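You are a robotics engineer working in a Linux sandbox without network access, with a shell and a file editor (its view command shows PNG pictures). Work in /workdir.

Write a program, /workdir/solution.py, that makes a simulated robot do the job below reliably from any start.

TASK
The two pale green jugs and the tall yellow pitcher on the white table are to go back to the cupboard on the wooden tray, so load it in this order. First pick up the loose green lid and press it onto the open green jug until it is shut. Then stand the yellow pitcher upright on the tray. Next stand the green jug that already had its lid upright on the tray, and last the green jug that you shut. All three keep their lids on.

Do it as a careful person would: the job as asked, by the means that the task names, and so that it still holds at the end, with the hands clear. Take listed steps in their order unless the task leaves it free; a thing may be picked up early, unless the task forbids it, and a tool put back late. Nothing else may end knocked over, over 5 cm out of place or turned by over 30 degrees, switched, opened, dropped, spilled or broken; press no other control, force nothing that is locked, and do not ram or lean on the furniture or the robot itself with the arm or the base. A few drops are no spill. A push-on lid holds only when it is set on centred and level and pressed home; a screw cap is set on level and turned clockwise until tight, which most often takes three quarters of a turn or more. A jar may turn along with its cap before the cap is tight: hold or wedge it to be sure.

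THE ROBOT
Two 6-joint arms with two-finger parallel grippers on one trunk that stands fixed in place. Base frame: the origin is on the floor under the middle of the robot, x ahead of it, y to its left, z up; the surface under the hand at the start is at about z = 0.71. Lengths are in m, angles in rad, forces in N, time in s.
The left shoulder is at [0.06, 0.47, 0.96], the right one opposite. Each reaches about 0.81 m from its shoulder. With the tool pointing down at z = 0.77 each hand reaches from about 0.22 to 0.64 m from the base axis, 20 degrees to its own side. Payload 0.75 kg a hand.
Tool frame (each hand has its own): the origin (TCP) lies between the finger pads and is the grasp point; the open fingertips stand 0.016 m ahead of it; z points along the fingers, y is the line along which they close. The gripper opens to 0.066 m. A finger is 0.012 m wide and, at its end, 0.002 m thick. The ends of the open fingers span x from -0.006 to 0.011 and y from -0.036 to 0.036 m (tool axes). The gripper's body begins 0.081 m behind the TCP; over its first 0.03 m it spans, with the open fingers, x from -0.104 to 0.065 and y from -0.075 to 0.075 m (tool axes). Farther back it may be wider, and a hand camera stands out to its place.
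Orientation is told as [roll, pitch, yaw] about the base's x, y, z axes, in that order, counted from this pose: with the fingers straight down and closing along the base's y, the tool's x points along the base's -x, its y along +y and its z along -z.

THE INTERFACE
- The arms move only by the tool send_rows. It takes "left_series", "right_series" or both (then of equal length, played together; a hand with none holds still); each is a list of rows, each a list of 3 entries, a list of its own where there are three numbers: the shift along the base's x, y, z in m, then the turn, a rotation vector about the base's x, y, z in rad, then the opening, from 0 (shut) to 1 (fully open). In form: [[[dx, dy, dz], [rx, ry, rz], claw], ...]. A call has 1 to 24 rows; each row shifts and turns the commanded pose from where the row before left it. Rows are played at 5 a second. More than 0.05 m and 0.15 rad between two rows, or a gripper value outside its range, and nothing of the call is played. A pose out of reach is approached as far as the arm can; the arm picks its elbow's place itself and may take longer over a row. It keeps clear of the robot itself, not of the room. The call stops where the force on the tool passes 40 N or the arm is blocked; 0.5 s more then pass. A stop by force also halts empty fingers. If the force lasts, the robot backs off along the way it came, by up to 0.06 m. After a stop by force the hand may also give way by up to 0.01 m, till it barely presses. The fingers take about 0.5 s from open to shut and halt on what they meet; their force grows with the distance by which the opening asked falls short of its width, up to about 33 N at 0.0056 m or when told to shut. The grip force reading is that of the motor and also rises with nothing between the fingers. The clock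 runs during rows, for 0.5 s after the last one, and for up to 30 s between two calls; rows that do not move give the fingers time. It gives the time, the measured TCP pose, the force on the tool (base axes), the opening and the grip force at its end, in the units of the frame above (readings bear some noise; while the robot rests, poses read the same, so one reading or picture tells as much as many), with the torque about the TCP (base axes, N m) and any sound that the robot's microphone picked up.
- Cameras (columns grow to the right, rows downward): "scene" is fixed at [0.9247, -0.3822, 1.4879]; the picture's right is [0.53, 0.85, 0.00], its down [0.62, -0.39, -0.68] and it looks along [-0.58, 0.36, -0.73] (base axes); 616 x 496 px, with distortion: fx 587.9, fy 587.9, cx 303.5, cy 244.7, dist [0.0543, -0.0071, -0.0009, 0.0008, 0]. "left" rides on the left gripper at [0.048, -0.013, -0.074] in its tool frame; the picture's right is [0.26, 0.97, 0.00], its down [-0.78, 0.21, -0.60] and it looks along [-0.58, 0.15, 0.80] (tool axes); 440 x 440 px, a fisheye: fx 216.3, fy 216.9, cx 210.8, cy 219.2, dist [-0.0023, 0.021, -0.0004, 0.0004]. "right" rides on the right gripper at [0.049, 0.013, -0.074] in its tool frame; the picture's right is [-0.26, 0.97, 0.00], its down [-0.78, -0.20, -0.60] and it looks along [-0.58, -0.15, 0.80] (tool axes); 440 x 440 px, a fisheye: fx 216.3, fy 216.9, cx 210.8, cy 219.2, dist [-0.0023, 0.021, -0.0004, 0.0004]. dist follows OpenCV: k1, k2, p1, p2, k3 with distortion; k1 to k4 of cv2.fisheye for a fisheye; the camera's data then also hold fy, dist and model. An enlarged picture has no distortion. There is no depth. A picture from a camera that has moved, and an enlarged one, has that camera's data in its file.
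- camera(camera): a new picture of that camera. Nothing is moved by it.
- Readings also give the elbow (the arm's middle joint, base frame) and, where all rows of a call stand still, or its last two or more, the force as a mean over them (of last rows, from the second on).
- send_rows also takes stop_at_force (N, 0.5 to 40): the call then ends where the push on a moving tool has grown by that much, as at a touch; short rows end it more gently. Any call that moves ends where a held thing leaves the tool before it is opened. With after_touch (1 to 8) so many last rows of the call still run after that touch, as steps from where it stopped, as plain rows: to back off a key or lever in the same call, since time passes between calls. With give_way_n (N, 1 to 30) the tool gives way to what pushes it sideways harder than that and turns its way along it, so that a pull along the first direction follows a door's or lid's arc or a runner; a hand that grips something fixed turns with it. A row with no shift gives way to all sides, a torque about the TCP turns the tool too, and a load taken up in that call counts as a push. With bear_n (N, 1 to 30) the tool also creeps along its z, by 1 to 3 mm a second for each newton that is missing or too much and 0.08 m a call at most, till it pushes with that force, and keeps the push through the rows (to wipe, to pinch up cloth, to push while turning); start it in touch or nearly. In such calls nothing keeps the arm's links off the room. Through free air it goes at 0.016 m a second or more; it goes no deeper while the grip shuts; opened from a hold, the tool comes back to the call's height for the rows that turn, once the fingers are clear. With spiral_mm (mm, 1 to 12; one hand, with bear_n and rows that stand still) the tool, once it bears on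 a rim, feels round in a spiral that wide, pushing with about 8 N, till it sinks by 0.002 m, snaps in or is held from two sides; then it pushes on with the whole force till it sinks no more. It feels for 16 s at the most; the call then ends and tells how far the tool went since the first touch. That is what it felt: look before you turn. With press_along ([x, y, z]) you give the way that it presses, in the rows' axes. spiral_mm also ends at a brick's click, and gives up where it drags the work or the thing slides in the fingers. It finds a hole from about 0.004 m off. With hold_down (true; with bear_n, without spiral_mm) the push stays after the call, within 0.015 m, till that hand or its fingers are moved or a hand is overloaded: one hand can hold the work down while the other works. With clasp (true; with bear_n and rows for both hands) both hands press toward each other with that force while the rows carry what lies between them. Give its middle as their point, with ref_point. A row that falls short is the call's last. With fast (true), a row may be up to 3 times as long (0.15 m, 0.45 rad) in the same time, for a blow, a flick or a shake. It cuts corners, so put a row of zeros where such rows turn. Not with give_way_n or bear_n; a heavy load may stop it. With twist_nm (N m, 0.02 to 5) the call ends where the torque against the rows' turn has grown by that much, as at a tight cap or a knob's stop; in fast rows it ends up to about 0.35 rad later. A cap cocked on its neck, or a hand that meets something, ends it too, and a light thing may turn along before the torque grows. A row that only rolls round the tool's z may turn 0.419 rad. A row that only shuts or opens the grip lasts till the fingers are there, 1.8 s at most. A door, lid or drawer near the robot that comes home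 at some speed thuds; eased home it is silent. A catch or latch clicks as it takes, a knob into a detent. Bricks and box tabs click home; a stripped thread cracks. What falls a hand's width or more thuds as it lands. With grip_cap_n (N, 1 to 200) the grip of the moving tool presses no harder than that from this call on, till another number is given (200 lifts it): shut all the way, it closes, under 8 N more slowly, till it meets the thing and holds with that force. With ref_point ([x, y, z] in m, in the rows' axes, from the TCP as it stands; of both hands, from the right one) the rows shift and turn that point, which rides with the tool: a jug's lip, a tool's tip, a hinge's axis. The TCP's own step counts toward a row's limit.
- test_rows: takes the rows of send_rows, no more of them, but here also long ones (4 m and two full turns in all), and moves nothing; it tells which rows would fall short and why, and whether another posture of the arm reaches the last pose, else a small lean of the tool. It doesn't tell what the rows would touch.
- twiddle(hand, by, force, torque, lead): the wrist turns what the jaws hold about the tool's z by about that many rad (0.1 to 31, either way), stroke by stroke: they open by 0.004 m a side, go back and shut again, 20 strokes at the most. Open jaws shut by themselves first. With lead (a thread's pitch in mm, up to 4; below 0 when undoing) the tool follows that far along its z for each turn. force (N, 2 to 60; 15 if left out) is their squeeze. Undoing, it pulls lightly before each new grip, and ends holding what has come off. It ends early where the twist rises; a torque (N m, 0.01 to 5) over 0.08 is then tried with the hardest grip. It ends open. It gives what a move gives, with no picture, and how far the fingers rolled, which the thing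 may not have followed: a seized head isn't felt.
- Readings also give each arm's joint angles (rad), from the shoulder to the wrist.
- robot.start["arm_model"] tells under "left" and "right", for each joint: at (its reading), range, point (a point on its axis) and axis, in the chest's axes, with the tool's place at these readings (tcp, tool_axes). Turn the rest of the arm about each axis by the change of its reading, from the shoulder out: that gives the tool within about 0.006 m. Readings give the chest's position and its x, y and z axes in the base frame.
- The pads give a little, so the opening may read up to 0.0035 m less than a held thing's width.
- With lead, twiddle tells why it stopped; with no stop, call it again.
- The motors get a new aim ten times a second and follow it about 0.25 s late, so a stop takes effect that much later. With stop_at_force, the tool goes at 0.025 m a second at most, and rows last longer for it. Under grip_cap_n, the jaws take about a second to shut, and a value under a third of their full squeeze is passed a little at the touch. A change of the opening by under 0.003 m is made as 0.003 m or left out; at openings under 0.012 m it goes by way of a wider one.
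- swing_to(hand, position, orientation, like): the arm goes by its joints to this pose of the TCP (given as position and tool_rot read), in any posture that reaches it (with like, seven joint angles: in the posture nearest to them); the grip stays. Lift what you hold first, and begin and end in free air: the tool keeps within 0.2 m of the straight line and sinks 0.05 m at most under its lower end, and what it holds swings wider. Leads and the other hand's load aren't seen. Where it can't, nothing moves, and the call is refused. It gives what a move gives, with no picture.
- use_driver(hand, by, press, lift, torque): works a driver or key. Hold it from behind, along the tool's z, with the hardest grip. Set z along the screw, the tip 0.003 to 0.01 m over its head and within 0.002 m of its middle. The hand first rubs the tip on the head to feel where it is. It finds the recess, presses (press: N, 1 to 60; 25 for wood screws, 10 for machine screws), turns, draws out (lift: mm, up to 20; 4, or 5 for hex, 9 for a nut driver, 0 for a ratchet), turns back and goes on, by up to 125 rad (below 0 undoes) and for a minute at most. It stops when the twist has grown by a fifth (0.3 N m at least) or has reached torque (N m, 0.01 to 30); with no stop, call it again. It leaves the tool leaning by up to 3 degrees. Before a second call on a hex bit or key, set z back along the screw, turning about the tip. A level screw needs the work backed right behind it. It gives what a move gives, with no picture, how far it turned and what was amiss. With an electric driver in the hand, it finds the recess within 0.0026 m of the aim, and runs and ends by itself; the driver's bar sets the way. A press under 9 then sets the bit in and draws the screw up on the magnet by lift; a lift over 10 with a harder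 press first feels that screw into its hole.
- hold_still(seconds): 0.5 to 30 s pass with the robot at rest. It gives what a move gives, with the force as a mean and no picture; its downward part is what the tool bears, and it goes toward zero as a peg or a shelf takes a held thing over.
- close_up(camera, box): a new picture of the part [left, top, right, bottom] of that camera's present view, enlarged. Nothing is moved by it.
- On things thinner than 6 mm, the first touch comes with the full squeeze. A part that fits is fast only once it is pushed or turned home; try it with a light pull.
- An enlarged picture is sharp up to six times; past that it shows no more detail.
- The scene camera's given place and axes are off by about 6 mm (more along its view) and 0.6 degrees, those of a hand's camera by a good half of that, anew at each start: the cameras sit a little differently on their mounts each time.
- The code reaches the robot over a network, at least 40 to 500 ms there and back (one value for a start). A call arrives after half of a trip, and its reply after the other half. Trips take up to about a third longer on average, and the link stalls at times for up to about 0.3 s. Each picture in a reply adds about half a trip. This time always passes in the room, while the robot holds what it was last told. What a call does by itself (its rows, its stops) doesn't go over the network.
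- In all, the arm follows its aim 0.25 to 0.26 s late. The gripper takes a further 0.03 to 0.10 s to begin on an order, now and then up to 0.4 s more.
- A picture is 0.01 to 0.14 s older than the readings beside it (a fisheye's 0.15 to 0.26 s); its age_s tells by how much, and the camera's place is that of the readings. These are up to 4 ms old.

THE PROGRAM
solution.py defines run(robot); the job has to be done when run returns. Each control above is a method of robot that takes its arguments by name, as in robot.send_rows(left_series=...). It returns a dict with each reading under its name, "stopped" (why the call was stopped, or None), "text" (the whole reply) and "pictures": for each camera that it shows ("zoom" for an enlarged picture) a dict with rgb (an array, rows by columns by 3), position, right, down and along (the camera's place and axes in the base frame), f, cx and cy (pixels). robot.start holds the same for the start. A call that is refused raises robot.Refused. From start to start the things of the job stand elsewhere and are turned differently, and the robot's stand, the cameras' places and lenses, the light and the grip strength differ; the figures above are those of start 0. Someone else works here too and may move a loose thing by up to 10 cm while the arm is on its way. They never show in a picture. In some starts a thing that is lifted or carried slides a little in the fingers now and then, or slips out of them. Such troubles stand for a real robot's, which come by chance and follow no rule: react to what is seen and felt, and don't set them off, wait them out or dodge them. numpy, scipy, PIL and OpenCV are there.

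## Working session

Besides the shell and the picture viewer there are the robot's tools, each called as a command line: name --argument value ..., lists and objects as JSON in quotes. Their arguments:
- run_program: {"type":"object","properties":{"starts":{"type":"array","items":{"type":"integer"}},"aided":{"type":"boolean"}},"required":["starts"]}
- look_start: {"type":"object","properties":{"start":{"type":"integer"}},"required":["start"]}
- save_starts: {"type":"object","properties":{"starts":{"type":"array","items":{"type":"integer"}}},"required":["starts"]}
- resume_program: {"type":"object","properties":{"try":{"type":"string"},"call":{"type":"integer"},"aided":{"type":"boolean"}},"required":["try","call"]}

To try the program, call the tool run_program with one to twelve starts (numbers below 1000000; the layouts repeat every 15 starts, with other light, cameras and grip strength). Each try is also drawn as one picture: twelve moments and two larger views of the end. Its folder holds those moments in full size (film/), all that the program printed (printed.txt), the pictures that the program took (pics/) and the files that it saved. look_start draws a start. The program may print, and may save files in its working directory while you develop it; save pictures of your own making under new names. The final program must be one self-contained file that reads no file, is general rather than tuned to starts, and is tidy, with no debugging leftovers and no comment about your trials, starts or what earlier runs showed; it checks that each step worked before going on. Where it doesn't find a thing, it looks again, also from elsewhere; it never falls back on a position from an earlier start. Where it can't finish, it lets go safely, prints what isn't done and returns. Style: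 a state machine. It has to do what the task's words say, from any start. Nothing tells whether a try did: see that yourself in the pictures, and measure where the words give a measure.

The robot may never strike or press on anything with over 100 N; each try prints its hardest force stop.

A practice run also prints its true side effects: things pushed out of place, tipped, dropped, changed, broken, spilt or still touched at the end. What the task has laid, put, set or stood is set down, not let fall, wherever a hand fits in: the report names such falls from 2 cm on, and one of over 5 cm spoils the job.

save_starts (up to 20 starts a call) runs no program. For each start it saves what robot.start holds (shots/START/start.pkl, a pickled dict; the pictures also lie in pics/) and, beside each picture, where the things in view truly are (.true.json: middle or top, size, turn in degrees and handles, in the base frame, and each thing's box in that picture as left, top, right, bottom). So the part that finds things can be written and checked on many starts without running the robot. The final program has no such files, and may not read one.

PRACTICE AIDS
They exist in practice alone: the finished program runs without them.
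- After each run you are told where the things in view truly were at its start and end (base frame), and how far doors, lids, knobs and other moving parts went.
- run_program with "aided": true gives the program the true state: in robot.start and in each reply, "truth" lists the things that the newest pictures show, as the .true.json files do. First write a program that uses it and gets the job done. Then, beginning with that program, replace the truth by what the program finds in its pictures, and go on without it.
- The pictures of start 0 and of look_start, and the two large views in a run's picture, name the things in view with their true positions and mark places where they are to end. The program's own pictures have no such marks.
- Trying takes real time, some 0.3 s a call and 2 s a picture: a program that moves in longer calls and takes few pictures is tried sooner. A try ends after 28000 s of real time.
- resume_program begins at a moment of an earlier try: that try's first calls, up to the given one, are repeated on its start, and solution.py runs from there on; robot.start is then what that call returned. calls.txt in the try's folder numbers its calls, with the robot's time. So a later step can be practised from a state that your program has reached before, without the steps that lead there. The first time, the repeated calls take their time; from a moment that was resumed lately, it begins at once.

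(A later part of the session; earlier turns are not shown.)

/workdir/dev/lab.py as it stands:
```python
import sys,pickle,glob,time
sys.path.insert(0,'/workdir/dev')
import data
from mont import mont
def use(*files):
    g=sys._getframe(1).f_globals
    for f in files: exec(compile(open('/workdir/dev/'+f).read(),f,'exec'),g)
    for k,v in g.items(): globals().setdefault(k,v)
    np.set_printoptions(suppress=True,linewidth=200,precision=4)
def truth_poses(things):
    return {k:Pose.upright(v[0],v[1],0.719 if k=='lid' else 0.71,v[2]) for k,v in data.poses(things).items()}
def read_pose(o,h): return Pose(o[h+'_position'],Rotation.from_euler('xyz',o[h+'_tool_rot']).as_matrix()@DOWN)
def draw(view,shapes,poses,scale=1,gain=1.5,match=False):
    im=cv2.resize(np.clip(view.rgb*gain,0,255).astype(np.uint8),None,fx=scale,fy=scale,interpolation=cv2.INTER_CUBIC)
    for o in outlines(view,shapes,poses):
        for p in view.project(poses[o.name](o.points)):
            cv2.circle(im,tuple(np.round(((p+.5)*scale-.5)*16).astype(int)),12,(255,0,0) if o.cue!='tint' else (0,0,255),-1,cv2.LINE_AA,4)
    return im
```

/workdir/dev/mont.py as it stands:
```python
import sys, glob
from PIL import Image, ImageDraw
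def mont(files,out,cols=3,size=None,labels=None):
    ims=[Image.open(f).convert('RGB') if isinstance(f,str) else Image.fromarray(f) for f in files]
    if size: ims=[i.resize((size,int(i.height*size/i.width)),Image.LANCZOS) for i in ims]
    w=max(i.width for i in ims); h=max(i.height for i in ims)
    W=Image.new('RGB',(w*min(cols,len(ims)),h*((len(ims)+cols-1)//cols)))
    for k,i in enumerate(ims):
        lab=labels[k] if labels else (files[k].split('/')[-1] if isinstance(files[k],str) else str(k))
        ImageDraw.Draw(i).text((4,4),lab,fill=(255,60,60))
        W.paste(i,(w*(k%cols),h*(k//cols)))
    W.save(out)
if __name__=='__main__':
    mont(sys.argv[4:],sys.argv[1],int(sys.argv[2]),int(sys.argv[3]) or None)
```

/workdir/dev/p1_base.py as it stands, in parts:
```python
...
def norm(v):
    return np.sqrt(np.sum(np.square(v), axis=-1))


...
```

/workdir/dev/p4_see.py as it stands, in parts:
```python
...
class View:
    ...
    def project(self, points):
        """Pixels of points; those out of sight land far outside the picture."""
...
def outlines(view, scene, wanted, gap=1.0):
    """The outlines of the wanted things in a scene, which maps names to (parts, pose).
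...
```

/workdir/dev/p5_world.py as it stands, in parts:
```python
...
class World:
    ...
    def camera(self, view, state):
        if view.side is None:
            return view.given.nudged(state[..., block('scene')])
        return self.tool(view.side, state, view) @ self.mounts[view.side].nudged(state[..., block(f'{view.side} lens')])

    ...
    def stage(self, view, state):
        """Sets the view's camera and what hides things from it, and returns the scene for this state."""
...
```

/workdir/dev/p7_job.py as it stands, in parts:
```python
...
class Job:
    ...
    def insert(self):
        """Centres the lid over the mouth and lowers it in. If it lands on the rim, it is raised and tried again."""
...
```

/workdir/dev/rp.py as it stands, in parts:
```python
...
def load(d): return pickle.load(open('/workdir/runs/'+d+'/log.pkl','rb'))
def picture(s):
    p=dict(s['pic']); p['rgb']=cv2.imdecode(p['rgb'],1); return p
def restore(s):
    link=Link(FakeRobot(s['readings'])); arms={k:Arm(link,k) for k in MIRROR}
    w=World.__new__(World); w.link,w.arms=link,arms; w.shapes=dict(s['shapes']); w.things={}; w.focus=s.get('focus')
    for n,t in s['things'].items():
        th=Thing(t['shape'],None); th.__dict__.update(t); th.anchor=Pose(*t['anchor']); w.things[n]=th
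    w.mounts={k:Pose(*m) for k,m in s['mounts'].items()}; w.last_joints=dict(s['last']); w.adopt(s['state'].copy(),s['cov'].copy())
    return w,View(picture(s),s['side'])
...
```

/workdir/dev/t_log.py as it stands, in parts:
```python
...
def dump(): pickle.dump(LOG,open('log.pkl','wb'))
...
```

run_program --starts '[2001,2002,2003,2004,2005,2006,2007,2008,2009,2010,2011,2012]' --aided true

```text
start 2001: the program ran to its end; ended at 398 s after 249 calls; force stops 0; side effects: none; picture: runs/019_start2001/film.png
truly, at the start (base frame, m): jug middle [0.38, -0.237, 0.797], turned -90.0 degrees; pitcher middle [0.589, -0.227, 0.826], turned -90.0 degrees; tray top [0.49, -0.007, 0.719], turned 0.0 degrees; jug middle [0.322, 0.268, 0.797], turned 114.0 degrees; jug lid middle [0.304, 0.26, 0.882], turned 114.0 degrees; jug lid middle [0.43, -0.007, 0.745], turned -90.0 degrees; pitcher lid middle [0.61, -0.227, 0.938], turned -90.0 degrees; wooden tray middle [0.49, -0.007, 0.741], turned 0.0 degrees
truly, at the end (base frame, m): jug middle [0.373, -0.07, 0.806], turned -76.0 degrees; pitcher middle [0.575, -0.056, 0.835], turned -60.0 degrees; tray top [0.49, -0.007, 0.719], turned 0.0 degrees; jug middle [0.506, 0.06, 0.806], turned 112.0 degrees

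start 2002: the program ran to its end; ended at 386 s after 251 calls; force stops 0; side effects: none; picture: runs/019_start2002/film.png
truly, at the start (base frame, m): jug middle [0.302, -0.095, 0.797], turned -135.0 degrees; pitcher middle [0.456, -0.235, 0.826], turned -135.0 degrees; tray top [0.542, -0.01, 0.719], turned -45.0 degrees; jug middle [0.611, 0.333, 0.797], turned 129.0 degrees; pitcher lid middle [0.471, -0.25, 0.938], turned -135.0 degrees; jug lid middle [0.499, 0.033, 0.745], turned -135.0 degrees; jug lid middle [0.596, 0.32, 0.882], turned 129.0 degrees; wooden tray middle [0.542, -0.01, 0.741], turned -45.0 degrees
truly, at the end (base frame, m): jug middle [0.405, 0.046, 0.806], turned -124.0 degrees; pitcher middle [0.572, -0.107, 0.835], turned -74.0 degrees; tray top [0.542, -0.01, 0.719], turned -45.0 degrees; jug middle [0.586, 0.061, 0.806], turned 121.0 degrees

start 2003: the program ran to its end; ended at 416 s after 250 calls; force stops 0; side effects: none; picture: runs/019_start2003/film.png
truly, at the start (base frame, m): jug middle [0.43, -0.334, 0.797], turned -90.0 degrees; pitcher middle [0.639, -0.324, 0.826], turned -90.0 degrees; tray top [0.54, -0.104, 0.719], turned 0.0 degrees; jug middle [0.374, 0.235, 0.797], turned 159.0 degrees; jug lid middle [0.367, 0.217, 0.882], turned 159.0 degrees; pitcher lid middle [0.66, -0.324, 0.938], turned -90.0 degrees; jug lid middle [0.48, -0.104, 0.745], turned -90.0 degrees; wooden tray middle [0.54, -0.104, 0.741], turned 0.0 degrees
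truly, at the end (base frame, m): jug middle [0.411, -0.17, 0.806], turned -60.0 degrees; pitcher middle [0.621, -0.148, 0.835], turned -76.0 degrees; tray top [0.54, -0.104, 0.719], turned 0.0 degrees; jug middle [0.517, -0.027, 0.806], turned 179.0 degrees

start 2004: the program ran to its end; ended at 355 s after 237 calls; force stops 0; side effects: none; picture: runs/019_start2004/film.png
truly, at the start (base frame, m): jug middle [0.431, -0.394, 0.797], turned -90.0 degrees; pitcher middle [0.639, -0.384, 0.826], turned -90.0 degrees; tray top [0.54, -0.164, 0.719], turned 0.0 degrees; jug middle [0.393, 0.135, 0.797], turned -132.0 degrees; jug lid middle [0.407, 0.122, 0.882], turned -132.0 degrees; jug lid middle [0.48, -0.164, 0.745], turned -90.0 degrees; wooden tray middle [0.54, -0.164, 0.741], turned 0.0 degrees; pitcher lid middle [0.66, -0.384, 0.938], turned -90.0 degrees
truly, at the end (base frame, m): jug middle [0.404, -0.232, 0.806], turned -61.0 degrees; pitcher middle [0.621, -0.214, 0.835], turned -58.0 degrees; tray top [0.54, -0.164, 0.719], turned 0.0 degrees; jug middle [0.501, -0.107, 0.806], turned -83.0 degrees; jug lid middle [0.421, -0.222, 0.891], turned -47.0 degrees

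start 2005: the program ran to its end; ended at 329 s after 235 calls; force stops 0; side effects: none; picture: runs/019_start2005/film.png
truly, at the start (base frame, m): jug middle [0.431, -0.303, 0.797], turned -90.0 degrees; pitcher middle [0.639, -0.293, 0.826], turned -90.0 degrees; tray top [0.54, -0.073, 0.719], turned 0.0 degrees; jug middle [0.386, 0.225, 0.797], turned -46.0 degrees; jug lid middle [0.4, 0.238, 0.882], turned -46.0 degrees; jug lid middle [0.48, -0.073, 0.745], turned -90.0 degrees; pitcher lid middle [0.66, -0.293, 0.938], turned -90.0 degrees; wooden tray middle [0.54, -0.073, 0.741], turned 0.0 degrees
truly, at the end (base frame, m): jug middle [0.406, -0.141, 0.806], turned -60.0 degrees; pitcher middle [0.623, -0.117, 0.835], turned -75.0 degrees; tray top [0.54, -0.073, 0.719], turned 0.0 degrees; jug middle [0.513, 0.004, 0.806], turned -159.0 degrees

start 2006: the program ran to its end; ended at 488 s after 279 calls; force stops 0; side effects: none; picture: runs/019_start2006/film.png
truly, at the start (base frame, m): jug middle [0.296, -0.101, 0.797], turned -135.0 degrees; pitcher middle [0.45, -0.241, 0.826], turned -135.0 degrees; tray top [0.536, -0.015, 0.719], turned -45.0 degrees; jug middle [0.692, 0.332, 0.797], turned 111.0 degrees; pitcher lid middle [0.465, -0.256, 0.938], turned -135.0 degrees; jug lid middle [0.494, 0.027, 0.745], turned -135.0 degrees; wooden tray middle [0.536, -0.015, 0.741], turned -45.0 degrees; jug lid middle [0.674, 0.325, 0.882], turned 111.0 degrees
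truly, at the end (base frame, m): jug middle [0.396, 0.038, 0.806], turned -124.0 degrees; pitcher middle [0.56, -0.118, 0.835], turned -75.0 degrees; tray top [0.536, -0.015, 0.719], turned -45.0 degrees; jug middle [0.585, 0.041, 0.806], turned 90.0 degrees

start 2007: the program ran to its end; ended at 409 s after 268 calls; force stops 0; side effects: none; picture: runs/019_start2007/film.png
truly, at the start (base frame, m): jug middle [0.431, -0.333, 0.797], turned -90.0 degrees; pitcher middle [0.639, -0.323, 0.826], turned -90.0 degrees; tray top [0.54, -0.103, 0.719], turned 0.0 degrees; jug middle [0.414, 0.158, 0.797], turned 8.0 degrees; jug lid middle [0.411, 0.177, 0.882], turned 8.0 degrees; pitcher lid middle [0.66, -0.323, 0.938], turned -90.0 degrees; jug lid middle [0.48, -0.103, 0.745], turned -90.0 degrees; wooden tray middle [0.54, -0.103, 0.741], turned 0.0 degrees
truly, at the end (base frame, m): jug middle [0.406, -0.17, 0.806], turned -61.0 degrees; pitcher middle [0.62, -0.147, 0.835], turned -77.0 degrees; tray top [0.54, -0.103, 0.719], turned 0.0 degrees; jug middle [0.506, -0.039, 0.806], turned -106.0 degrees

start 2008: the program ran to its end; ended at 370 s after 275 calls; force stops 0; side effects: none; picture: runs/019_start2008/film.png
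truly, at the start (base frame, m): jug middle [0.43, -0.298, 0.797], turned -90.0 degrees; pitcher middle [0.639, -0.288, 0.826], turned -90.0 degrees; tray top [0.54, -0.068, 0.719], turned 0.0 degrees; jug middle [0.394, 0.232, 0.797], turned -127.0 degrees; jug lid middle [0.409, 0.22, 0.882], turned -127.0 degrees; pitcher lid middle [0.66, -0.288, 0.938], turned -90.0 degrees; jug lid middle [0.48, -0.068, 0.745], turned -90.0 degrees; wooden tray middle [0.54, -0.068, 0.741], turned 0.0 degrees
truly, at the end (base frame, m): jug middle [0.401, -0.132, 0.806], turned -74.0 degrees; pitcher middle [0.62, -0.113, 0.835], turned -77.0 degrees; tray top [0.54, -0.068, 0.719], turned 0.0 degrees; jug middle [0.507, 0.01, 0.806], turned -108.0 degrees

start 2009: the program ran to its end; ended at 452 s after 259 calls; force stops 0; side effects: none; picture: runs/019_start2009/film.png
truly, at the start (base frame, m): jug middle [0.38, -0.261, 0.797], turned -90.0 degrees; pitcher middle [0.589, -0.251, 0.826], turned -90.0 degrees; tray top [0.49, -0.031, 0.719], turned 0.0 degrees; jug middle [0.369, 0.238, 0.797], turned 46.0 degrees; jug lid middle [0.355, 0.252, 0.882], turned 46.0 degrees; pitcher lid middle [0.61, -0.251, 0.938], turned -90.0 degrees; jug lid middle [0.43, -0.031, 0.745], turned -90.0 degrees; wooden tray middle [0.49, -0.031, 0.741], turned 0.0 degrees
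truly, at the end (base frame, m): jug middle [0.358, -0.097, 0.806], turned -61.0 degrees; pitcher middle [0.571, -0.08, 0.835], turned -61.0 degrees; tray top [0.49, -0.031, 0.719], turned 0.0 degrees; jug middle [0.488, 0.033, 0.806], turned 99.0 degrees

start 2010: the program ran to its end; ended at 345 s after 231 calls; force stops 0; side effects: none; picture: runs/019_start2010/film.png
truly, at the start (base frame, m): jug middle [0.381, -0.235, 0.797], turned -90.0 degrees; pitcher middle [0.589, -0.225, 0.826], turned -90.0 degrees; tray top [0.49, -0.005, 0.719], turned 0.0 degrees; jug middle [0.349, 0.243, 0.797], turned 164.0 degrees; pitcher lid middle [0.61, -0.225, 0.938], turned -90.0 degrees; jug lid middle [0.344, 0.224, 0.882], turned 164.0 degrees; jug lid middle [0.43, -0.005, 0.745], turned -90.0 degrees; wooden tray middle [0.49, -0.005, 0.741], turned 0.0 degrees
truly, at the end (base frame, m): jug middle [0.352, -0.068, 0.806], turned -75.0 degrees; pitcher middle [0.57, -0.048, 0.835], turned -79.0 degrees; tray top [0.49, -0.005, 0.719], turned 0.0 degrees; jug middle [0.458, 0.065, 0.806], turned -141.0 degrees

start 2011: the program ran to its end; ended at 344 s after 240 calls; force stops 0; side effects: none; picture: runs/019_start2011/film.png
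truly, at the start (base frame, m): jug middle [0.43, -0.374, 0.797], turned -90.0 degrees; pitcher middle [0.639, -0.364, 0.826], turned -90.0 degrees; tray top [0.54, -0.144, 0.719], turned 0.0 degrees; jug middle [0.402, 0.113, 0.797], turned 146.0 degrees; jug lid middle [0.391, 0.097, 0.882], turned 146.0 degrees; pitcher lid middle [0.66, -0.364, 0.938], turned -90.0 degrees; jug lid middle [0.48, -0.144, 0.745], turned -90.0 degrees; wooden tray middle [0.54, -0.144, 0.741], turned 0.0 degrees
truly, at the end (base frame, m): jug middle [0.405, -0.205, 0.806], turned -73.0 degrees; pitcher middle [0.628, -0.196, 0.835], turned -49.0 degrees; tray top [0.54, -0.144, 0.719], turned 0.0 degrees; jug middle [0.522, -0.066, 0.806], turned 168.0 degrees

start 2012: the program ran to its end; ended at 376 s after 260 calls; force stops 0; side effects: none; picture: runs/019_start2012/film.png
truly, at the start (base frame, m): jug middle [0.338, -0.14, 0.797], turned -135.0 degrees; pitcher middle [0.493, -0.281, 0.826], turned -135.0 degrees; tray top [0.578, -0.055, 0.719], turned -45.0 degrees; jug middle [0.661, 0.242, 0.797], turned -34.0 degrees; pitcher lid middle [0.508, -0.295, 0.938], turned -135.0 degrees; jug lid middle [0.536, -0.013, 0.745], turned -135.0 degrees; wooden tray middle [0.578, -0.055, 0.741], turned -45.0 degrees; jug lid middle [0.672, 0.258, 0.882], turned -34.0 degrees
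truly, at the end (base frame, m): jug middle [0.439, 0.0, 0.806], turned -124.0 degrees; pitcher middle [0.594, -0.173, 0.835], turned -93.0 degrees; tray top [0.578, -0.055, 0.719], turned -45.0 degrees; jug middle [0.597, -0.01, 0.806], turned -33.0 degrees
```

```bash
cd /workdir; export OMP_NUM_THREADS=1; python3 dev/sm.py 019 g
```

```text
019_start2001 94 | 25/2 4/12 2/11 1/8 | r 1 15 d s0 rib v 0.8; r 1 70 U s0 v -0.5; l 1 80 U s0 v -0.0; l 1 80 U s0 v -0.0; r 1 80 U s0 v -0.1 | o061 lower SLIDE lidded jug [-10.   3.  -3.] t8; o064 lower SLIDE lidded jug [ 6.  4. 13.] t1 | 
019_start2002 92 | 26/6 0/8 1/4 2/8 | l 1 25 d s0 rib v 0.7; r -1 80 d s0 v -1.2; l 1 70 U s-11 v -0.3; l 1 70 d s11 v -0.8 | o040 lower SLIDE pitcher [-0.  6.  6.] t0 | 
019_start2003 96 | 26/0 2/7 -1/7 5/8 | r 1 15 d s0 rib v 1.0; r 1 60 U s0 v -1.2; l -1 70 d s-23 v -1.4; r 1 80 U s0 v -0.1 | o082 lower SLIDE open jug [-4. -2. -9.] t3 | 
019_start2004 92 | 25/-0 1/6 2/7 2/8 | r 1 15 d s0 rib v 1.0; r 1 70 U s0 v -0.6; l 1 70 U s11 v -0.3; r 1 80 U s0 v -0.1 |  | 
019_start2005 91 | 25/1 1/6 0/10 2/7 | r 1 15 d s0 rib v 1.0; r 1 60 U s0 v -1.1; l 1 35 U s-23 v -2.2; r 1 80 U s0 v -0.1 | o042 lower SLIDE pitcher [-8. -3. -8.] t0 | 
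019_start2006 99 | 26/2 -2/8 3/8 2/8 | l 1 25 d s0 rib v 0.7; r -1 80 d s0 v -0.8; l 1 45 d s0 rib v -3.8; l 1 70 d s11 v -0.8 |  | 
019_start2007 101 | 26/1 3/8 3/8 3/8 | r 1 15 d s0 rib v 1.0; r 1 70 U s0 v -0.6; l -1 70 d s11 v -0.8; r 1 80 U s0 v -0.1 |  | 
019_start2008 102 | 10/18 26/1 1/6 1/8 2/8 | r 1 15 d s0 rib v 1.0; r 1 60 U s0 v -1.2; l 1 70 U s11 v -0.3; r 1 80 U s0 v -0.1 | o050 lower SLIDE pitcher [ -1. -13.   2.] t7; o053 lower SLIDE pitcher [ -4.   7. -10.] t2 | 
019_start2009 99 | 25/2 1/6 2/10 3/6 | r 1 15 d s0 rib v 1.0; r 1 70 U s0 v -0.5; l 1 70 U s0 v -0.4; r 1 80 U s0 v -0.1 | o066 lower SLIDE lidded jug [-5. -7. -2.] t1 | 
019_start2010 88 | 25/6 3/8 5/5 2/8 | r 1 15 d s0 rib v 0.8; r 1 70 U s0 v -0.5; l 1 50 U s23 v -1.7; r 1 80 U s0 v -0.1 | o036 lower SLIDE pitcher [ 4. -6. 14.] t10; o039 lower SLIDE pitcher [ -8.   0. -19.] t0 | 
019_start2011 91 | 26/2 2/10 -0/7 2/8 | r 1 15 d s0 rib v 1.0; r 1 70 U s11 v -0.8; l -1 80 d s-11 v -0.8; r 1 80 U s0 v -0.1 | o058 lower SLIDE lidded jug [ 6.  2. -6.] t3; o077 lower SLIDE open jug [-6.  2. -8.] t6 | 
019_start2012 93 | 26/-3 4/9 2/8 0/6 | l 1 45 d s-11 rib v -1.9; r 1 80 U s0 v -0.3; l -1 80 d s0 v -0.7; l 1 70 d s11 v -0.8 | o041 lower SLIDE pitcher [-3. -8.  2.] t1 | 
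```

```bash
cd /workdir; grep -n -A14 "STUDY lidded" runs/019_start2001/log.txt | cut -c1-170 | head -40; echo; sed -n '/^BRING/,/^RELEASE/p' runs/019_start2008/log.txt | cut -c1-170; cat runs/019_start2008/printed.txt | head
```

```text
75:STUDY lidded jug call 132 t 192 w 0.0338
76-   grasp left 1 lean 80 U skew 0 handle v -0.0
77-  o048 left 1.0s +P(8.0 -2.7 -1) +T(5.4 -1.8 -0) +J(6.6 -1.9 3) -O
78-REACH lidded jug call 138 t 213 w 0.0659
79-   grasp left 1 lean 80 U skew 0 handle v -0.0
80-  o049 scene 0.8s +P(7.8 -2.8 -1) +T(5.4 -2.0 -0) +J(6.9 -1.8 3) +O(8.1 -2.4 -1)
81-  o050 scene 0.9s -P -T +J(6.7 -1.8 0) -O
82-  o051 left 1.2s +P(-0.3 7.5 -0) +T(-3.6 6.6 1) +J(-7.4 4.4 1) +O(3.0 4.5 0)
83-REACH lidded jug call 144 t 224 w 0.0659
84-   grasp left 1 lean 80 U skew 0 handle v -0.0
85-  o052 scene 0.9s +P(-0.5 7.7 -0) +T(-3.8 6.5 1) +J(-7.3 4.4 4) +O(3.2 4.6 0)
86-  o053 scene 0.8s -P -T +J(-7.4 4.2 2) -O
87-  o054 left 1.7s +P(-0.7 8.2 -0) +T(-4.1 7.0 1) +J(-7.6 4.5 2) -O
88-TAKE lidded jug call 148 t 231 w 0.0659
89-  o055 scene 1.0s +P(-0.8 8.3 -0) +T(-4.2 7.0 1) +J(-7.6 4.5 3) +O(3.1 5.1 0)

BRING lid call 53 t 77 w 0.0091
  o025 scene 0.4s +P(-6.8 1.4 -1) +T(-9.1 1.3 -0) +L(-6.1 2.9 z-1.4 t0.8/1.0 -7) +J(-5.7 -0.5 0) +O(-6.5 1.9 -1)
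  o026 scene 0.4s +P(-6.5 1.9 -1) -T +L(-3.8 3.0 z1.1 t1.3/1.0 -8) -J +O(-6.2 2.5 -1)
  o027 right 1.0s -P +T(-8.7 1.5 -0) +L(-4.7 3.9 z0.5 t1.5/1.0 -7) -J -O
INSERT lid call 58 t 85 w 0.0091
  o028 scene 0.4s +P(-6.8 1.8 -1) +T(-9.0 1.9 -0) +L(-5.8 3.2 z0.3 t0.2/1.0 -7) +J(-5.3 0.1 0) +O(-6.5 2.6 -1)
  o029 scene 0.7s +P(-6.7 2.0 -2) -T +L(-5.5 3.7 z0.0 t0.1/1.0 -8) -J +O(-6.5 3.0 -1)
  o030 right 0.4s -P -T +L(-7.2 2.3 z-1.5 t0.2/1.0 -7) -J +O(-6.3 2.5 -1)
   descend below 10.1 strain 17.8
  o031 scene 0.5s +P(-7.1 1.4 -1) +T(-9.5 1.6 -0) +L(-6.8 3.3 z-1.1 t0.2/2.0 -7) +J(-5.8 -0.5 0) +O(-7.4 2.8 -3)
  o032 scene 0.7s +P(-7.0 1.6 -2) -T +L(-5.5 3.3 z0.1 t1.2/2.0 -7) -J +O(-7.2 2.8 -3)
  o033 right 0.5s -P -T +L(-6.7 3.3 z-0.0 t1.5/2.0 -7) -J +O(-7.0 2.7 -3)
  o034 scene 0.5s +P(-7.2 1.4 -2) +T(-9.8 1.5 -0) +L(-6.9 2.6 z-1.3 t0.1/0.0 -7) +J(-5.8 -0.5 -0) +O(-7.2 2.6 -3)
  o035 scene 0.7s +P(-7.2 1.5 -2) -T +L(-6.5 2.9 z-1.1 t0.2/0.0 -7) -J +O(-7.0 2.7 -3)
  o036 right 0.4s -P +T(-9.2 1.5 -0) +L(-7.5 2.9 z-1.2 t0.5/0.0 -7) -J +O(-6.9 2.8 -2)
   descend below 25.5 strain 1.3
PRESS lid call 106 t 127 w 0.0091
   heard snap call 113 t 132.6
RELEASE open jug call 114 t 134 w 0.0091
```

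View /workdir/runs/019_start2008/film.png

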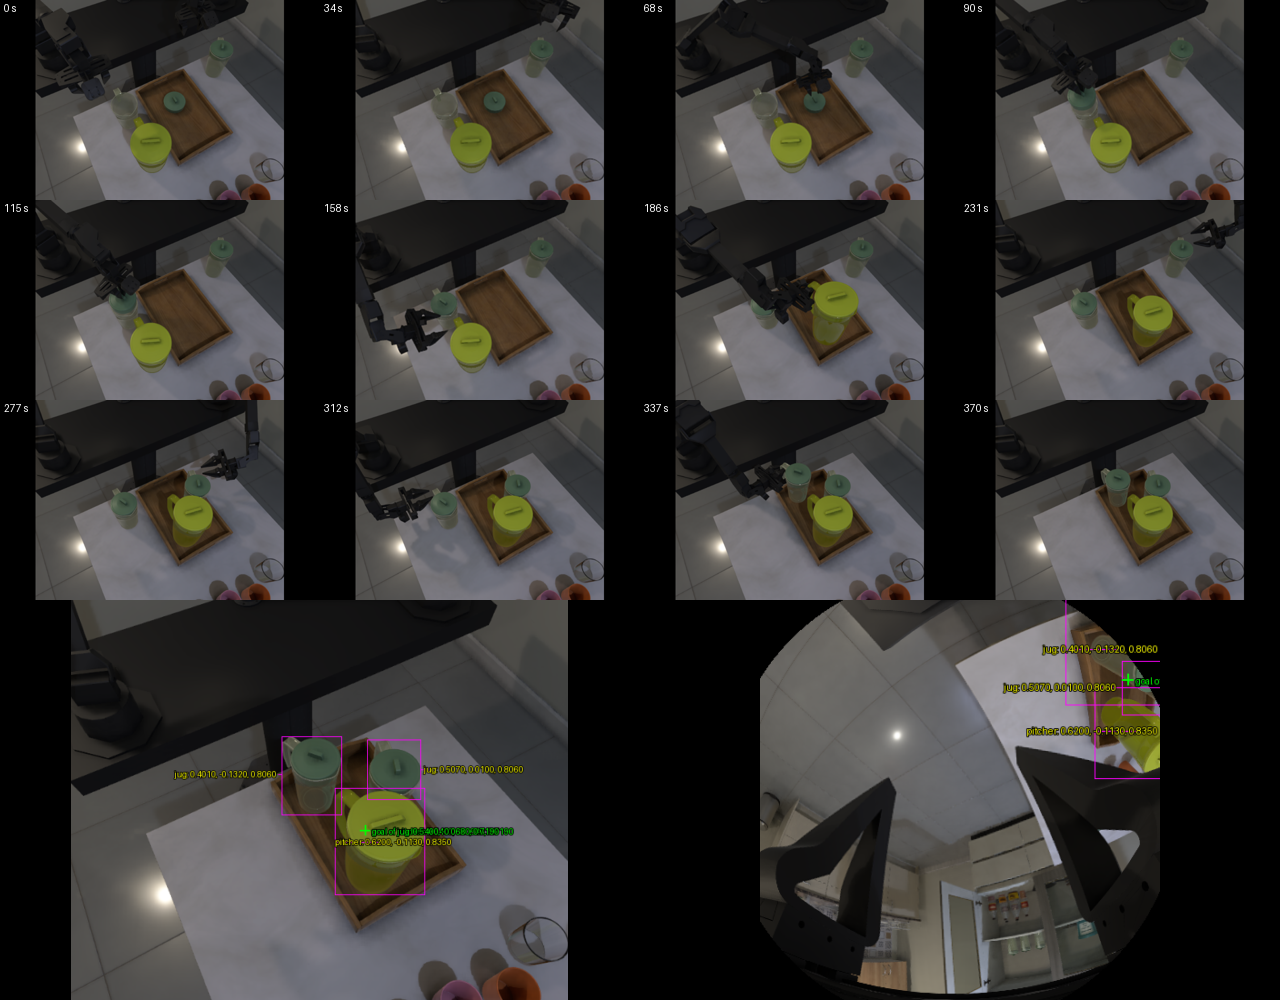

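```bash
cd /workdir; export OMP_NUM_THREADS=1; ls runs/019_start2001 | grep -v '^o' ; cat > tmp/a.py <<'E'
import sys; sys.path.insert(0,'/workdir/dev')
from rp import *
for d in sorted(glob.glob('/workdir/runs/019_start*')):
    S,T=load(d.split('/')[-1])
    print(d[-4:],[(t['name'][:7],np.round(t['centre'][:2],3).tolist()) for t in S[0]['truth'] if t['name'] in('jug','pitcher','jug lid')])
print([ (t['name'],t['centre']) for t in S[0]['truth']])
E
python3 tmp/a.py
```

```text
calls.txt
film
film.png
log.pkl
log.txt
pics
printed.txt
solution.py
2001 [('jug', [0.38, -0.237]), ('pitcher', [0.589, -0.227]), ('jug', [0.322, 0.268]), ('jug lid', [0.304, 0.26])]
2002 [('jug', [0.302, -0.095]), ('pitcher', [0.456, -0.235]), ('jug', [0.611, 0.333])]
2003 [('jug', [0.43, -0.334]), ('pitcher', [0.639, -0.324]), ('jug', [0.374, 0.235]), ('jug lid', [0.367, 0.217])]
2004 [('jug', [0.431, -0.394]), ('pitcher', [0.639, -0.384]), ('jug', [0.393, 0.135])]
2005 [('jug', [0.431, -0.303]), ('pitcher', [0.639, -0.293]), ('jug', [0.386, 0.225]), ('jug lid', [0.4, 0.238])]
2006 [('jug', [0.296, -0.101]), ('pitcher', [0.45, -0.241]), ('jug', [0.692, 0.332])]
2007 [('jug', [0.431, -0.333]), ('pitcher', [0.639, -0.323]), ('jug', [0.414, 0.158])]
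2008 [('jug', [0.43, -0.298]), ('pitcher', [0.639, -0.288]), ('jug', [0.394, 0.232]), ('jug lid', [0.409, 0.22])]
2009 [('jug', [0.38, -0.261]), ('pitcher', [0.589, -0.251]), ('jug', [0.369, 0.238]), ('jug lid', [0.355, 0.252])]
2010 [('jug', [0.381, -0.235]), ('pitcher', [0.589, -0.225]), ('jug', [0.349, 0.243]), ('jug lid', [0.344, 0.224])]
2011 [('jug', [0.43, -0.374]), ('pitcher', [0.639, -0.364]), ('jug', [0.402, 0.113])]
2012 [('jug', [0.338, -0.14]), ('pitcher', [0.493, -0.281]), ('jug', [0.661, 0.242])]Traceback (most recent call last):
  File "/workdir/tmp/a.py", line 6, in <module>
    print([ (t['name'],t['centre']) for t in S[0]['truth']])
                       ~^^^^^^^^^^
KeyError: 'centre'
```

```bash
cd /workdir; export OMP_NUM_THREADS=1; cat > tmp/a.py <<'E'
import sys; sys.path.insert(0,'/workdir/dev')
from rp import *
S,T=load('019_start2008')
names={}
for s in S:
    for t in s['truth']: names.setdefault(t['name'],t)
for n,t in names.items(): print(t)
E
python3 tmp/a.py; sed -n 1,60p runs/019_start2008/log.txt | cut -c1-150 | head -40
```

```text
{'name': 'jug', 'centre': [0.43, -0.298, 0.797], 'size': [0.106, 0.155, 0.173], 'yaw': -90.0, 'tilt': 0, 'foot_top_z': [0.71, 0.883], 'handles': [[0.358, -0.298, 0.821]]}
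{'name': 'pitcher', 'centre': [0.639, -0.288, 0.826], 'size': [0.138, 0.193, 0.232], 'yaw': -90.0, 'tilt': 0, 'foot_top_z': [0.71, 0.942], 'handles': [[0.55, -0.288, 0.867]]}
{'name': 'tray', 'top': [0.54, -0.068, 0.719], 'size': [0.368, 0.248], 'yaw': 0.0}
{'name': 'jug lid', 'centre': [0.409, 0.22, 0.882], 'size': [0.105, 0.105, 0.052], 'yaw': -127.0, 'tilt': 0, 'foot_top_z': [0.857, 0.908], 'handles': [[0.409, 0.22, 0.902]]}
{'name': 'wooden tray', 'centre': [0.54, -0.068, 0.741], 'size': [0.4, 0.28, 0.062], 'yaw': 0.0, 'tilt': 0, 'foot_top_z': [0.71, 0.772], 'handles': [[0.345, -0.068, 0.766], [0.734, -0.068, 0.766]]}
{'name': 'pitcher lid', 'centre': [0.66, -0.288, 0.938], 'size': [0.138, 0.138, 0.05], 'yaw': -90.0, 'tilt': 0, 'foot_top_z': [0.913, 0.963]}
{'name': 'plastic cup', 'centre': [0.96, -0.228, 0.76], 'size': [0.074, 0.072, 0.1], 'yaw': -90.0, 'tilt': 0, 'foot_top_z': [0.71, 0.81]}
SURVEY None call 6 t 15 
  o000 scene 1.7s +P?(-19.9 -10.4 178) +T +L? +J?(-18.2 -19.2 -143)
  o001 scene 1.2s +P(-18.5 -10.2 -0) -T +L? -J?
  o002 scene 1.5s +P(-17.7 -10.1 0) +T +L? +J?(-19.4 -17.4 -143) +O?(-18.3 -12.9 180)
  o003 scene 1.2s +P(-17.7 -9.9 -0) +T +L -J? +O?(-18.1 -12.6 -180)
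  o004 scene 0.8s -P -T -L +J?(-20.3 -16.8 -143) -O?
  o005 scene 0.8s -P -T -L +J?(-20.7 -16.4 -143) -O?
  o006 left 0.8s +P(-15.6 -9.9 -1) +T(-18.8 -12.9 0) +L(-17.2 -13.2 -2) +J?(-16.6 -15.2 -143) -O?
  o007 scene 0.6s -P -T -L +J?(-16.7 -15.1 -143) -O?
  o008 left 1.6s +P(-15.8 -10.1 -0) +T(-18.6 -12.2 0) +L(-16.7 -12.9 -2) +J(-17.3 -14.9 3) +O?(-15.5 -11.7 -180)
  o009 scene 0.7s +P(-15.7 -9.5 -0) +T(-18.7 -12.0 0) -L -J +O?(-15.4 -11.4 -180)
  o010 right 0.8s +P(-12.0 -6.6 -0) +T(-15.3 -8.8 0) +L(-13.6 -9.8 -1) -J -O?
  o011 scene 0.8s +P(-11.9 -6.4 -0) +T(-15.5 -8.8 0) -L -J +O?(-11.6 -8.2 -180)
  o012 right 0.7s +P(-11.6 -5.6 -1) +T(-14.7 -7.7 0) +L(-13.0 -8.4 -1) -J -O?
  o013 scene 0.9s +P(-11.4 -5.4 -1) +T(-14.8 -7.7 0) -L -J +O(-11.2 -6.9 -0)
CHOOSE None call 30 t 50 w 0.0661
STUDY lid call 30 t 50 w 0.0661
   grasp right 1 lean 15 d skew 0 rib v 1.0
  o014 right 1.0s +P(-10.9 -5.5 -1) +T(-14.4 -7.5 0) +L(-12.4 -8.2 -1) -J -O
  o015 right 0.4s +P(-10.2 -0.0 -1) +T(-10.8 -0.6 -0) +L(-9.4 -0.5 -2) -J -O
REACH lid call 36 t 59 w 0.0661
   grasp right 1 lean 15 d skew 0 rib v 1.0
  o016 scene 0.3s +P(-9.9 -0.3 -1) +T(-11.1 -0.7 -0) +L(-9.5 -0.7 -2) +J(-8.0 -2.1 1) +O(-9.9 0.2 -1)
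  o017 scene 0.6s -P +T(-11.2 -0.8 -0) +L(-9.3 -0.7 -2) -J -O
  o018 right 0.7s -P +T(-9.5 0.4 0) +L(-7.7 0.0 -7) -J -O
TAKE lid call 40 t 62 w 0.0661
  o019 scene 0.4s +P(-7.7 0.6 -1) +T(-9.7 0.5 -0) +L(-7.7 0.1 -7) +J(-6.7 -1.5 1) +O(-7.3 0.9 -1)
  o020 scene 0.7s -P +T(-9.7 0.3 -0) +L(-7.5 0.1 -2) -J -O
  o021 right 1.0s -P -T +L(-6.9 0.7 -7) -J -O
LIFT lid call 49 t 75 w 0.0091
  o022 scene 0.4s +P(-6.8 1.1 -1) +T(-9.2 0.9 -0) +L(-6.5 -0.4 z-1.1 t1.6/1.0 -4) +J(-6.0 -1.0 1) +O(-6.5 1.3 -1)
  o023 scene 0.3s -P +T(-9.1 0.6 -0) +L(-5.4 -0.5 z3.0 t1.7/1.0 -7) -J -O
  o024 right 0.7s -P -T +L(-8.1 0.6 z-0.1 t1.2/1.0 -7) -J -O
BRING lid call 53 t 77 w 0.0091
  o025 scene 0.4s +P(-6.8 1.4 -1) +T(-9.1 1.3 -0) +L(-6.1 2.9 z-1.4 t0.8/1.0 -7) +J(-5.7 -0.5 0) +O(-6.5 1.9 -1)
  o026 scene 0.4s +P(-6.5 1.9 -1) -T +L(-3.8 3.0 z1.1 t1.3/1.0 -8) -J +O(-6.2 2.5 -1)
  o027 right 1.0s -P +T(-8.7 1.5 -0) +L(-4.7 3.9 z0.5 t1.5/1.0 -7) -J -O
INSERT lid call 58 t 85 w 0.0091
  o028 scene 0.4s +P(-6.8 1.8 -1) +T(-9.0 1.9 -0) +L(-5.8 3.2 z0.3 t0.2/1.0 -7) +J(-5.3 0.1 0) +O(-6.5 2.6 -1)
  o029 scene 0.7s +P(-6.7 2.0 -2) -T +L(-5.5 3.7 z0.0 t0.1/1.0 -8) -J +O(-6.5 3.0 -1)
```

```bash
cd /workdir; ls shots | head -30; python3 dev/mont.py tmp/m.png 5 400 $(for i in 0 1 2 3 4 5 6 7 8 9 10 11 12 13 14; do ls shots/$i/pics/*scene.png; done)
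```

```text
0
1
10
11
12
13
14
2
3
4
5
6
7
8
9
```

View /workdir/tmp/m.png

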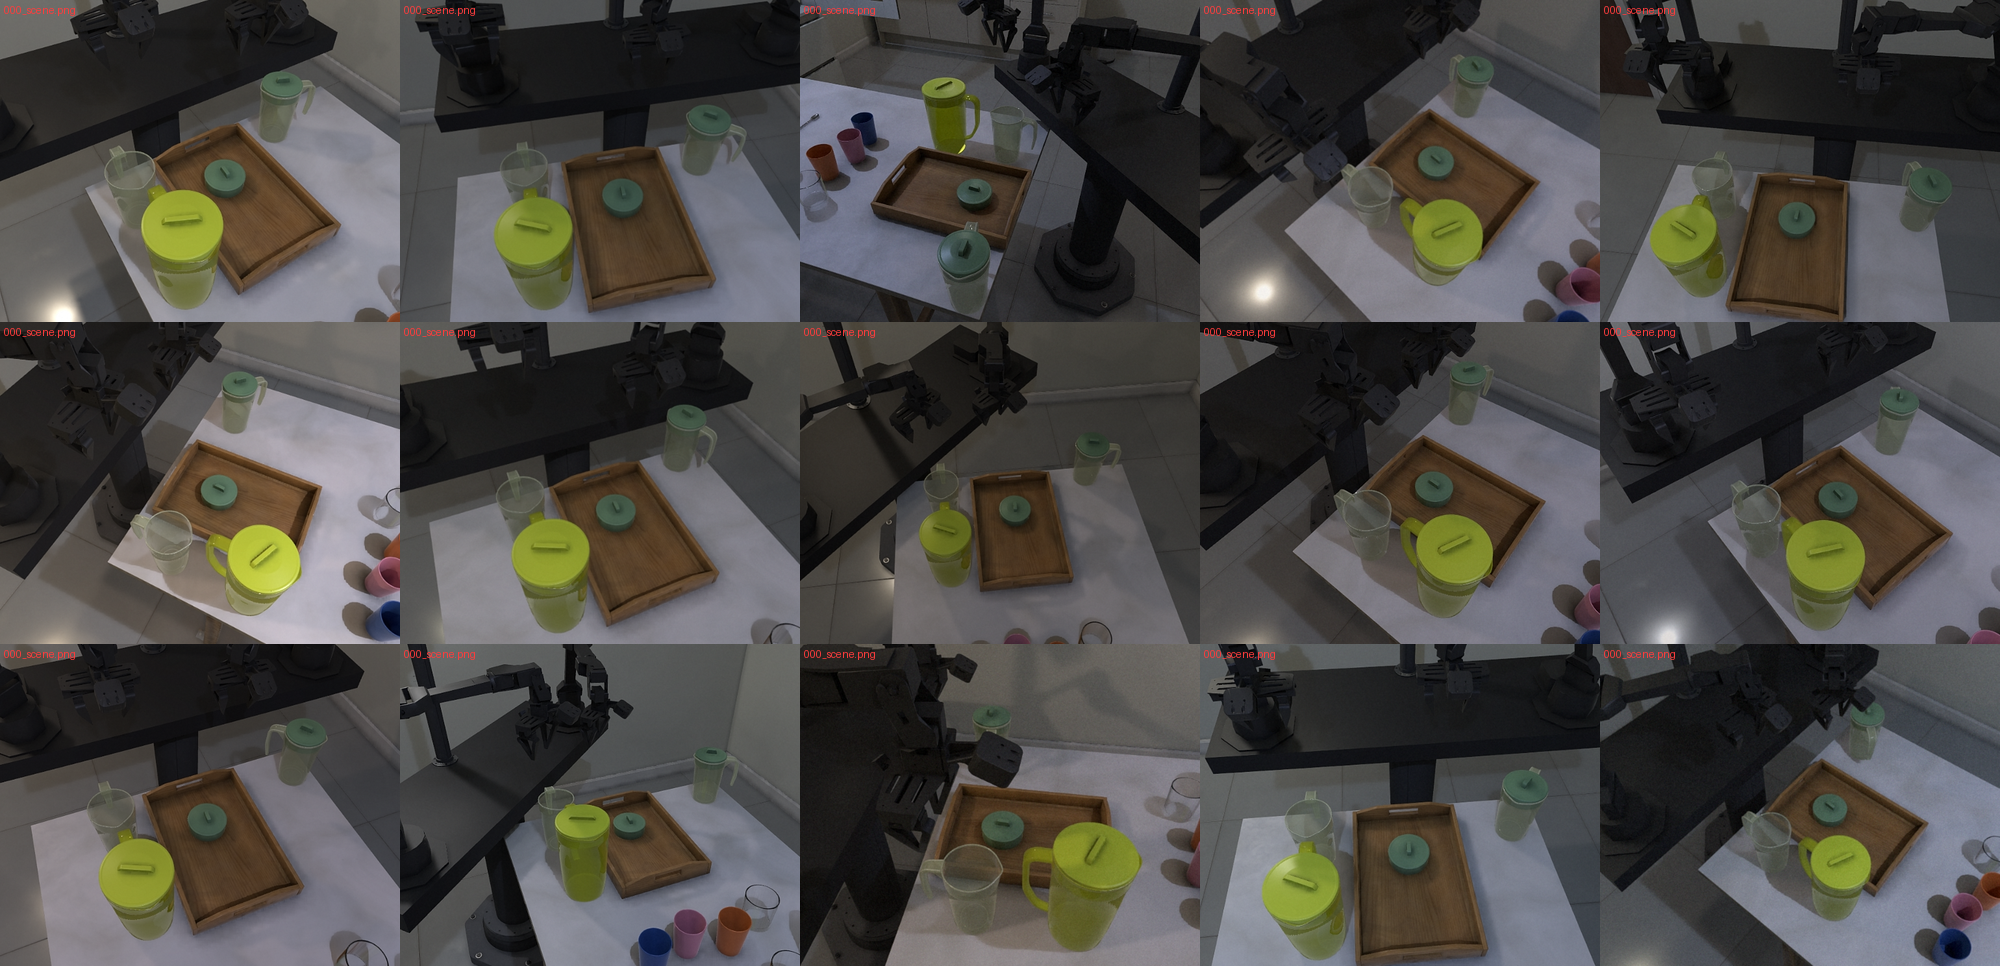

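```bash
cd /workdir; export OMP_NUM_THREADS=1; cat > dev/oj.py <<'E'
# gathers the views in which the open jug stands in sight, with the pose that the filter had later
import sys; sys.path.insert(0,'/workdir/dev')
from rp import *
out=[]
for d in sorted(glob.glob('/workdir/runs/01[689]_start*')):
    S,T=load(d.split('/')[-1])
    for k,s in enumerate(S):
        if 'lid' in s['shapes'] and 'open jug' in s['things'] and s['step'] in('survey','study','bring','insert'):
            w,v=restore(s); sc=w.stage(v,w.state)
            o=[o for o in outlines(v,sc,['open jug']) if o.part.cue=='rim']
            if o and len(o[0].points)>0.5*(len(o[0].points)+o[0].hidden):
                out.append((d.split('/')[-1],k,s['side'],s['step'],'open jug' in s['seen'],s['things']['open jug']['turn_known'],v.focal[0]/norm(sc['open jug'][1].p+[0,0,.17]-v.camera.p)))
pickle.dump(out,open('/workdir/tmp/oj.pkl','wb'))
import collections
c=collections.Counter((bool(o[2]),o[3],o[4]) for o in out)
for k in sorted(c): print(k,c[k])
E
python3 dev/oj.py
```

```text
(False, 'bring', True) 46
(False, 'insert', True) 2
(False, 'survey', True) 161
(True, 'bring', False) 16
(True, 'bring', True) 11
(True, 'insert', True) 6
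(True, 'study', False) 18
(True, 'study', True) 11
(True, 'survey', False) 51
(True, 'survey', True) 14
```

```bash
cd /workdir; export OMP_NUM_THREADS=1; cat > tmp/a.py <<'E'
import sys; sys.path.insert(0,'/workdir/dev')
from rp import *
O=pickle.load(open('/workdir/tmp/oj.pkl','rb'))
O=[o for o in O if o[2]]
rng=np.random.default_rng(1); ims=[]
for i in sorted(rng.choice(len(O),20,replace=False)):
    d,k,side,step,seen,tk,pm=O[i]; S,T=load(d); w,v=restore(S[k]); sc=w.stage(v,w.state)
    c=v.project(sc['open jug'][1].p+[0,0,.17]); r=0.085*pm
    im=np.clip(picture(S[k])['rgb']*1.6,0,255).astype(np.uint8)
    M=np.array([[190/r,0,190-c[0]*190/r],[0,190/r,190-c[1]*190/r]]); im=cv2.warpAffine(im,M,(380,380),flags=cv2.INTER_CUBIC)
    for o in outlines(v,sc,['open jug']):
        for p in v.project(sc[o.name][1](o.points))[::3]: cv2.circle(im,tuple(np.round(M@[*p,1]).astype(int)),1,(255,0,0),-1)
    cv2.putText(im,'%s %d %s %s %d'%(d[4:],k,step,seen,pm),(3,12),0,.45,(255,255,0),1); ims.append(im)
cv2.imwrite('/workdir/tmp/m.png',np.vstack([np.hstack(ims[i:i+5]) for i in range(0,20,5)])[...,::-1])
E
python3 tmp/a.py
```

```text
(no output)
```

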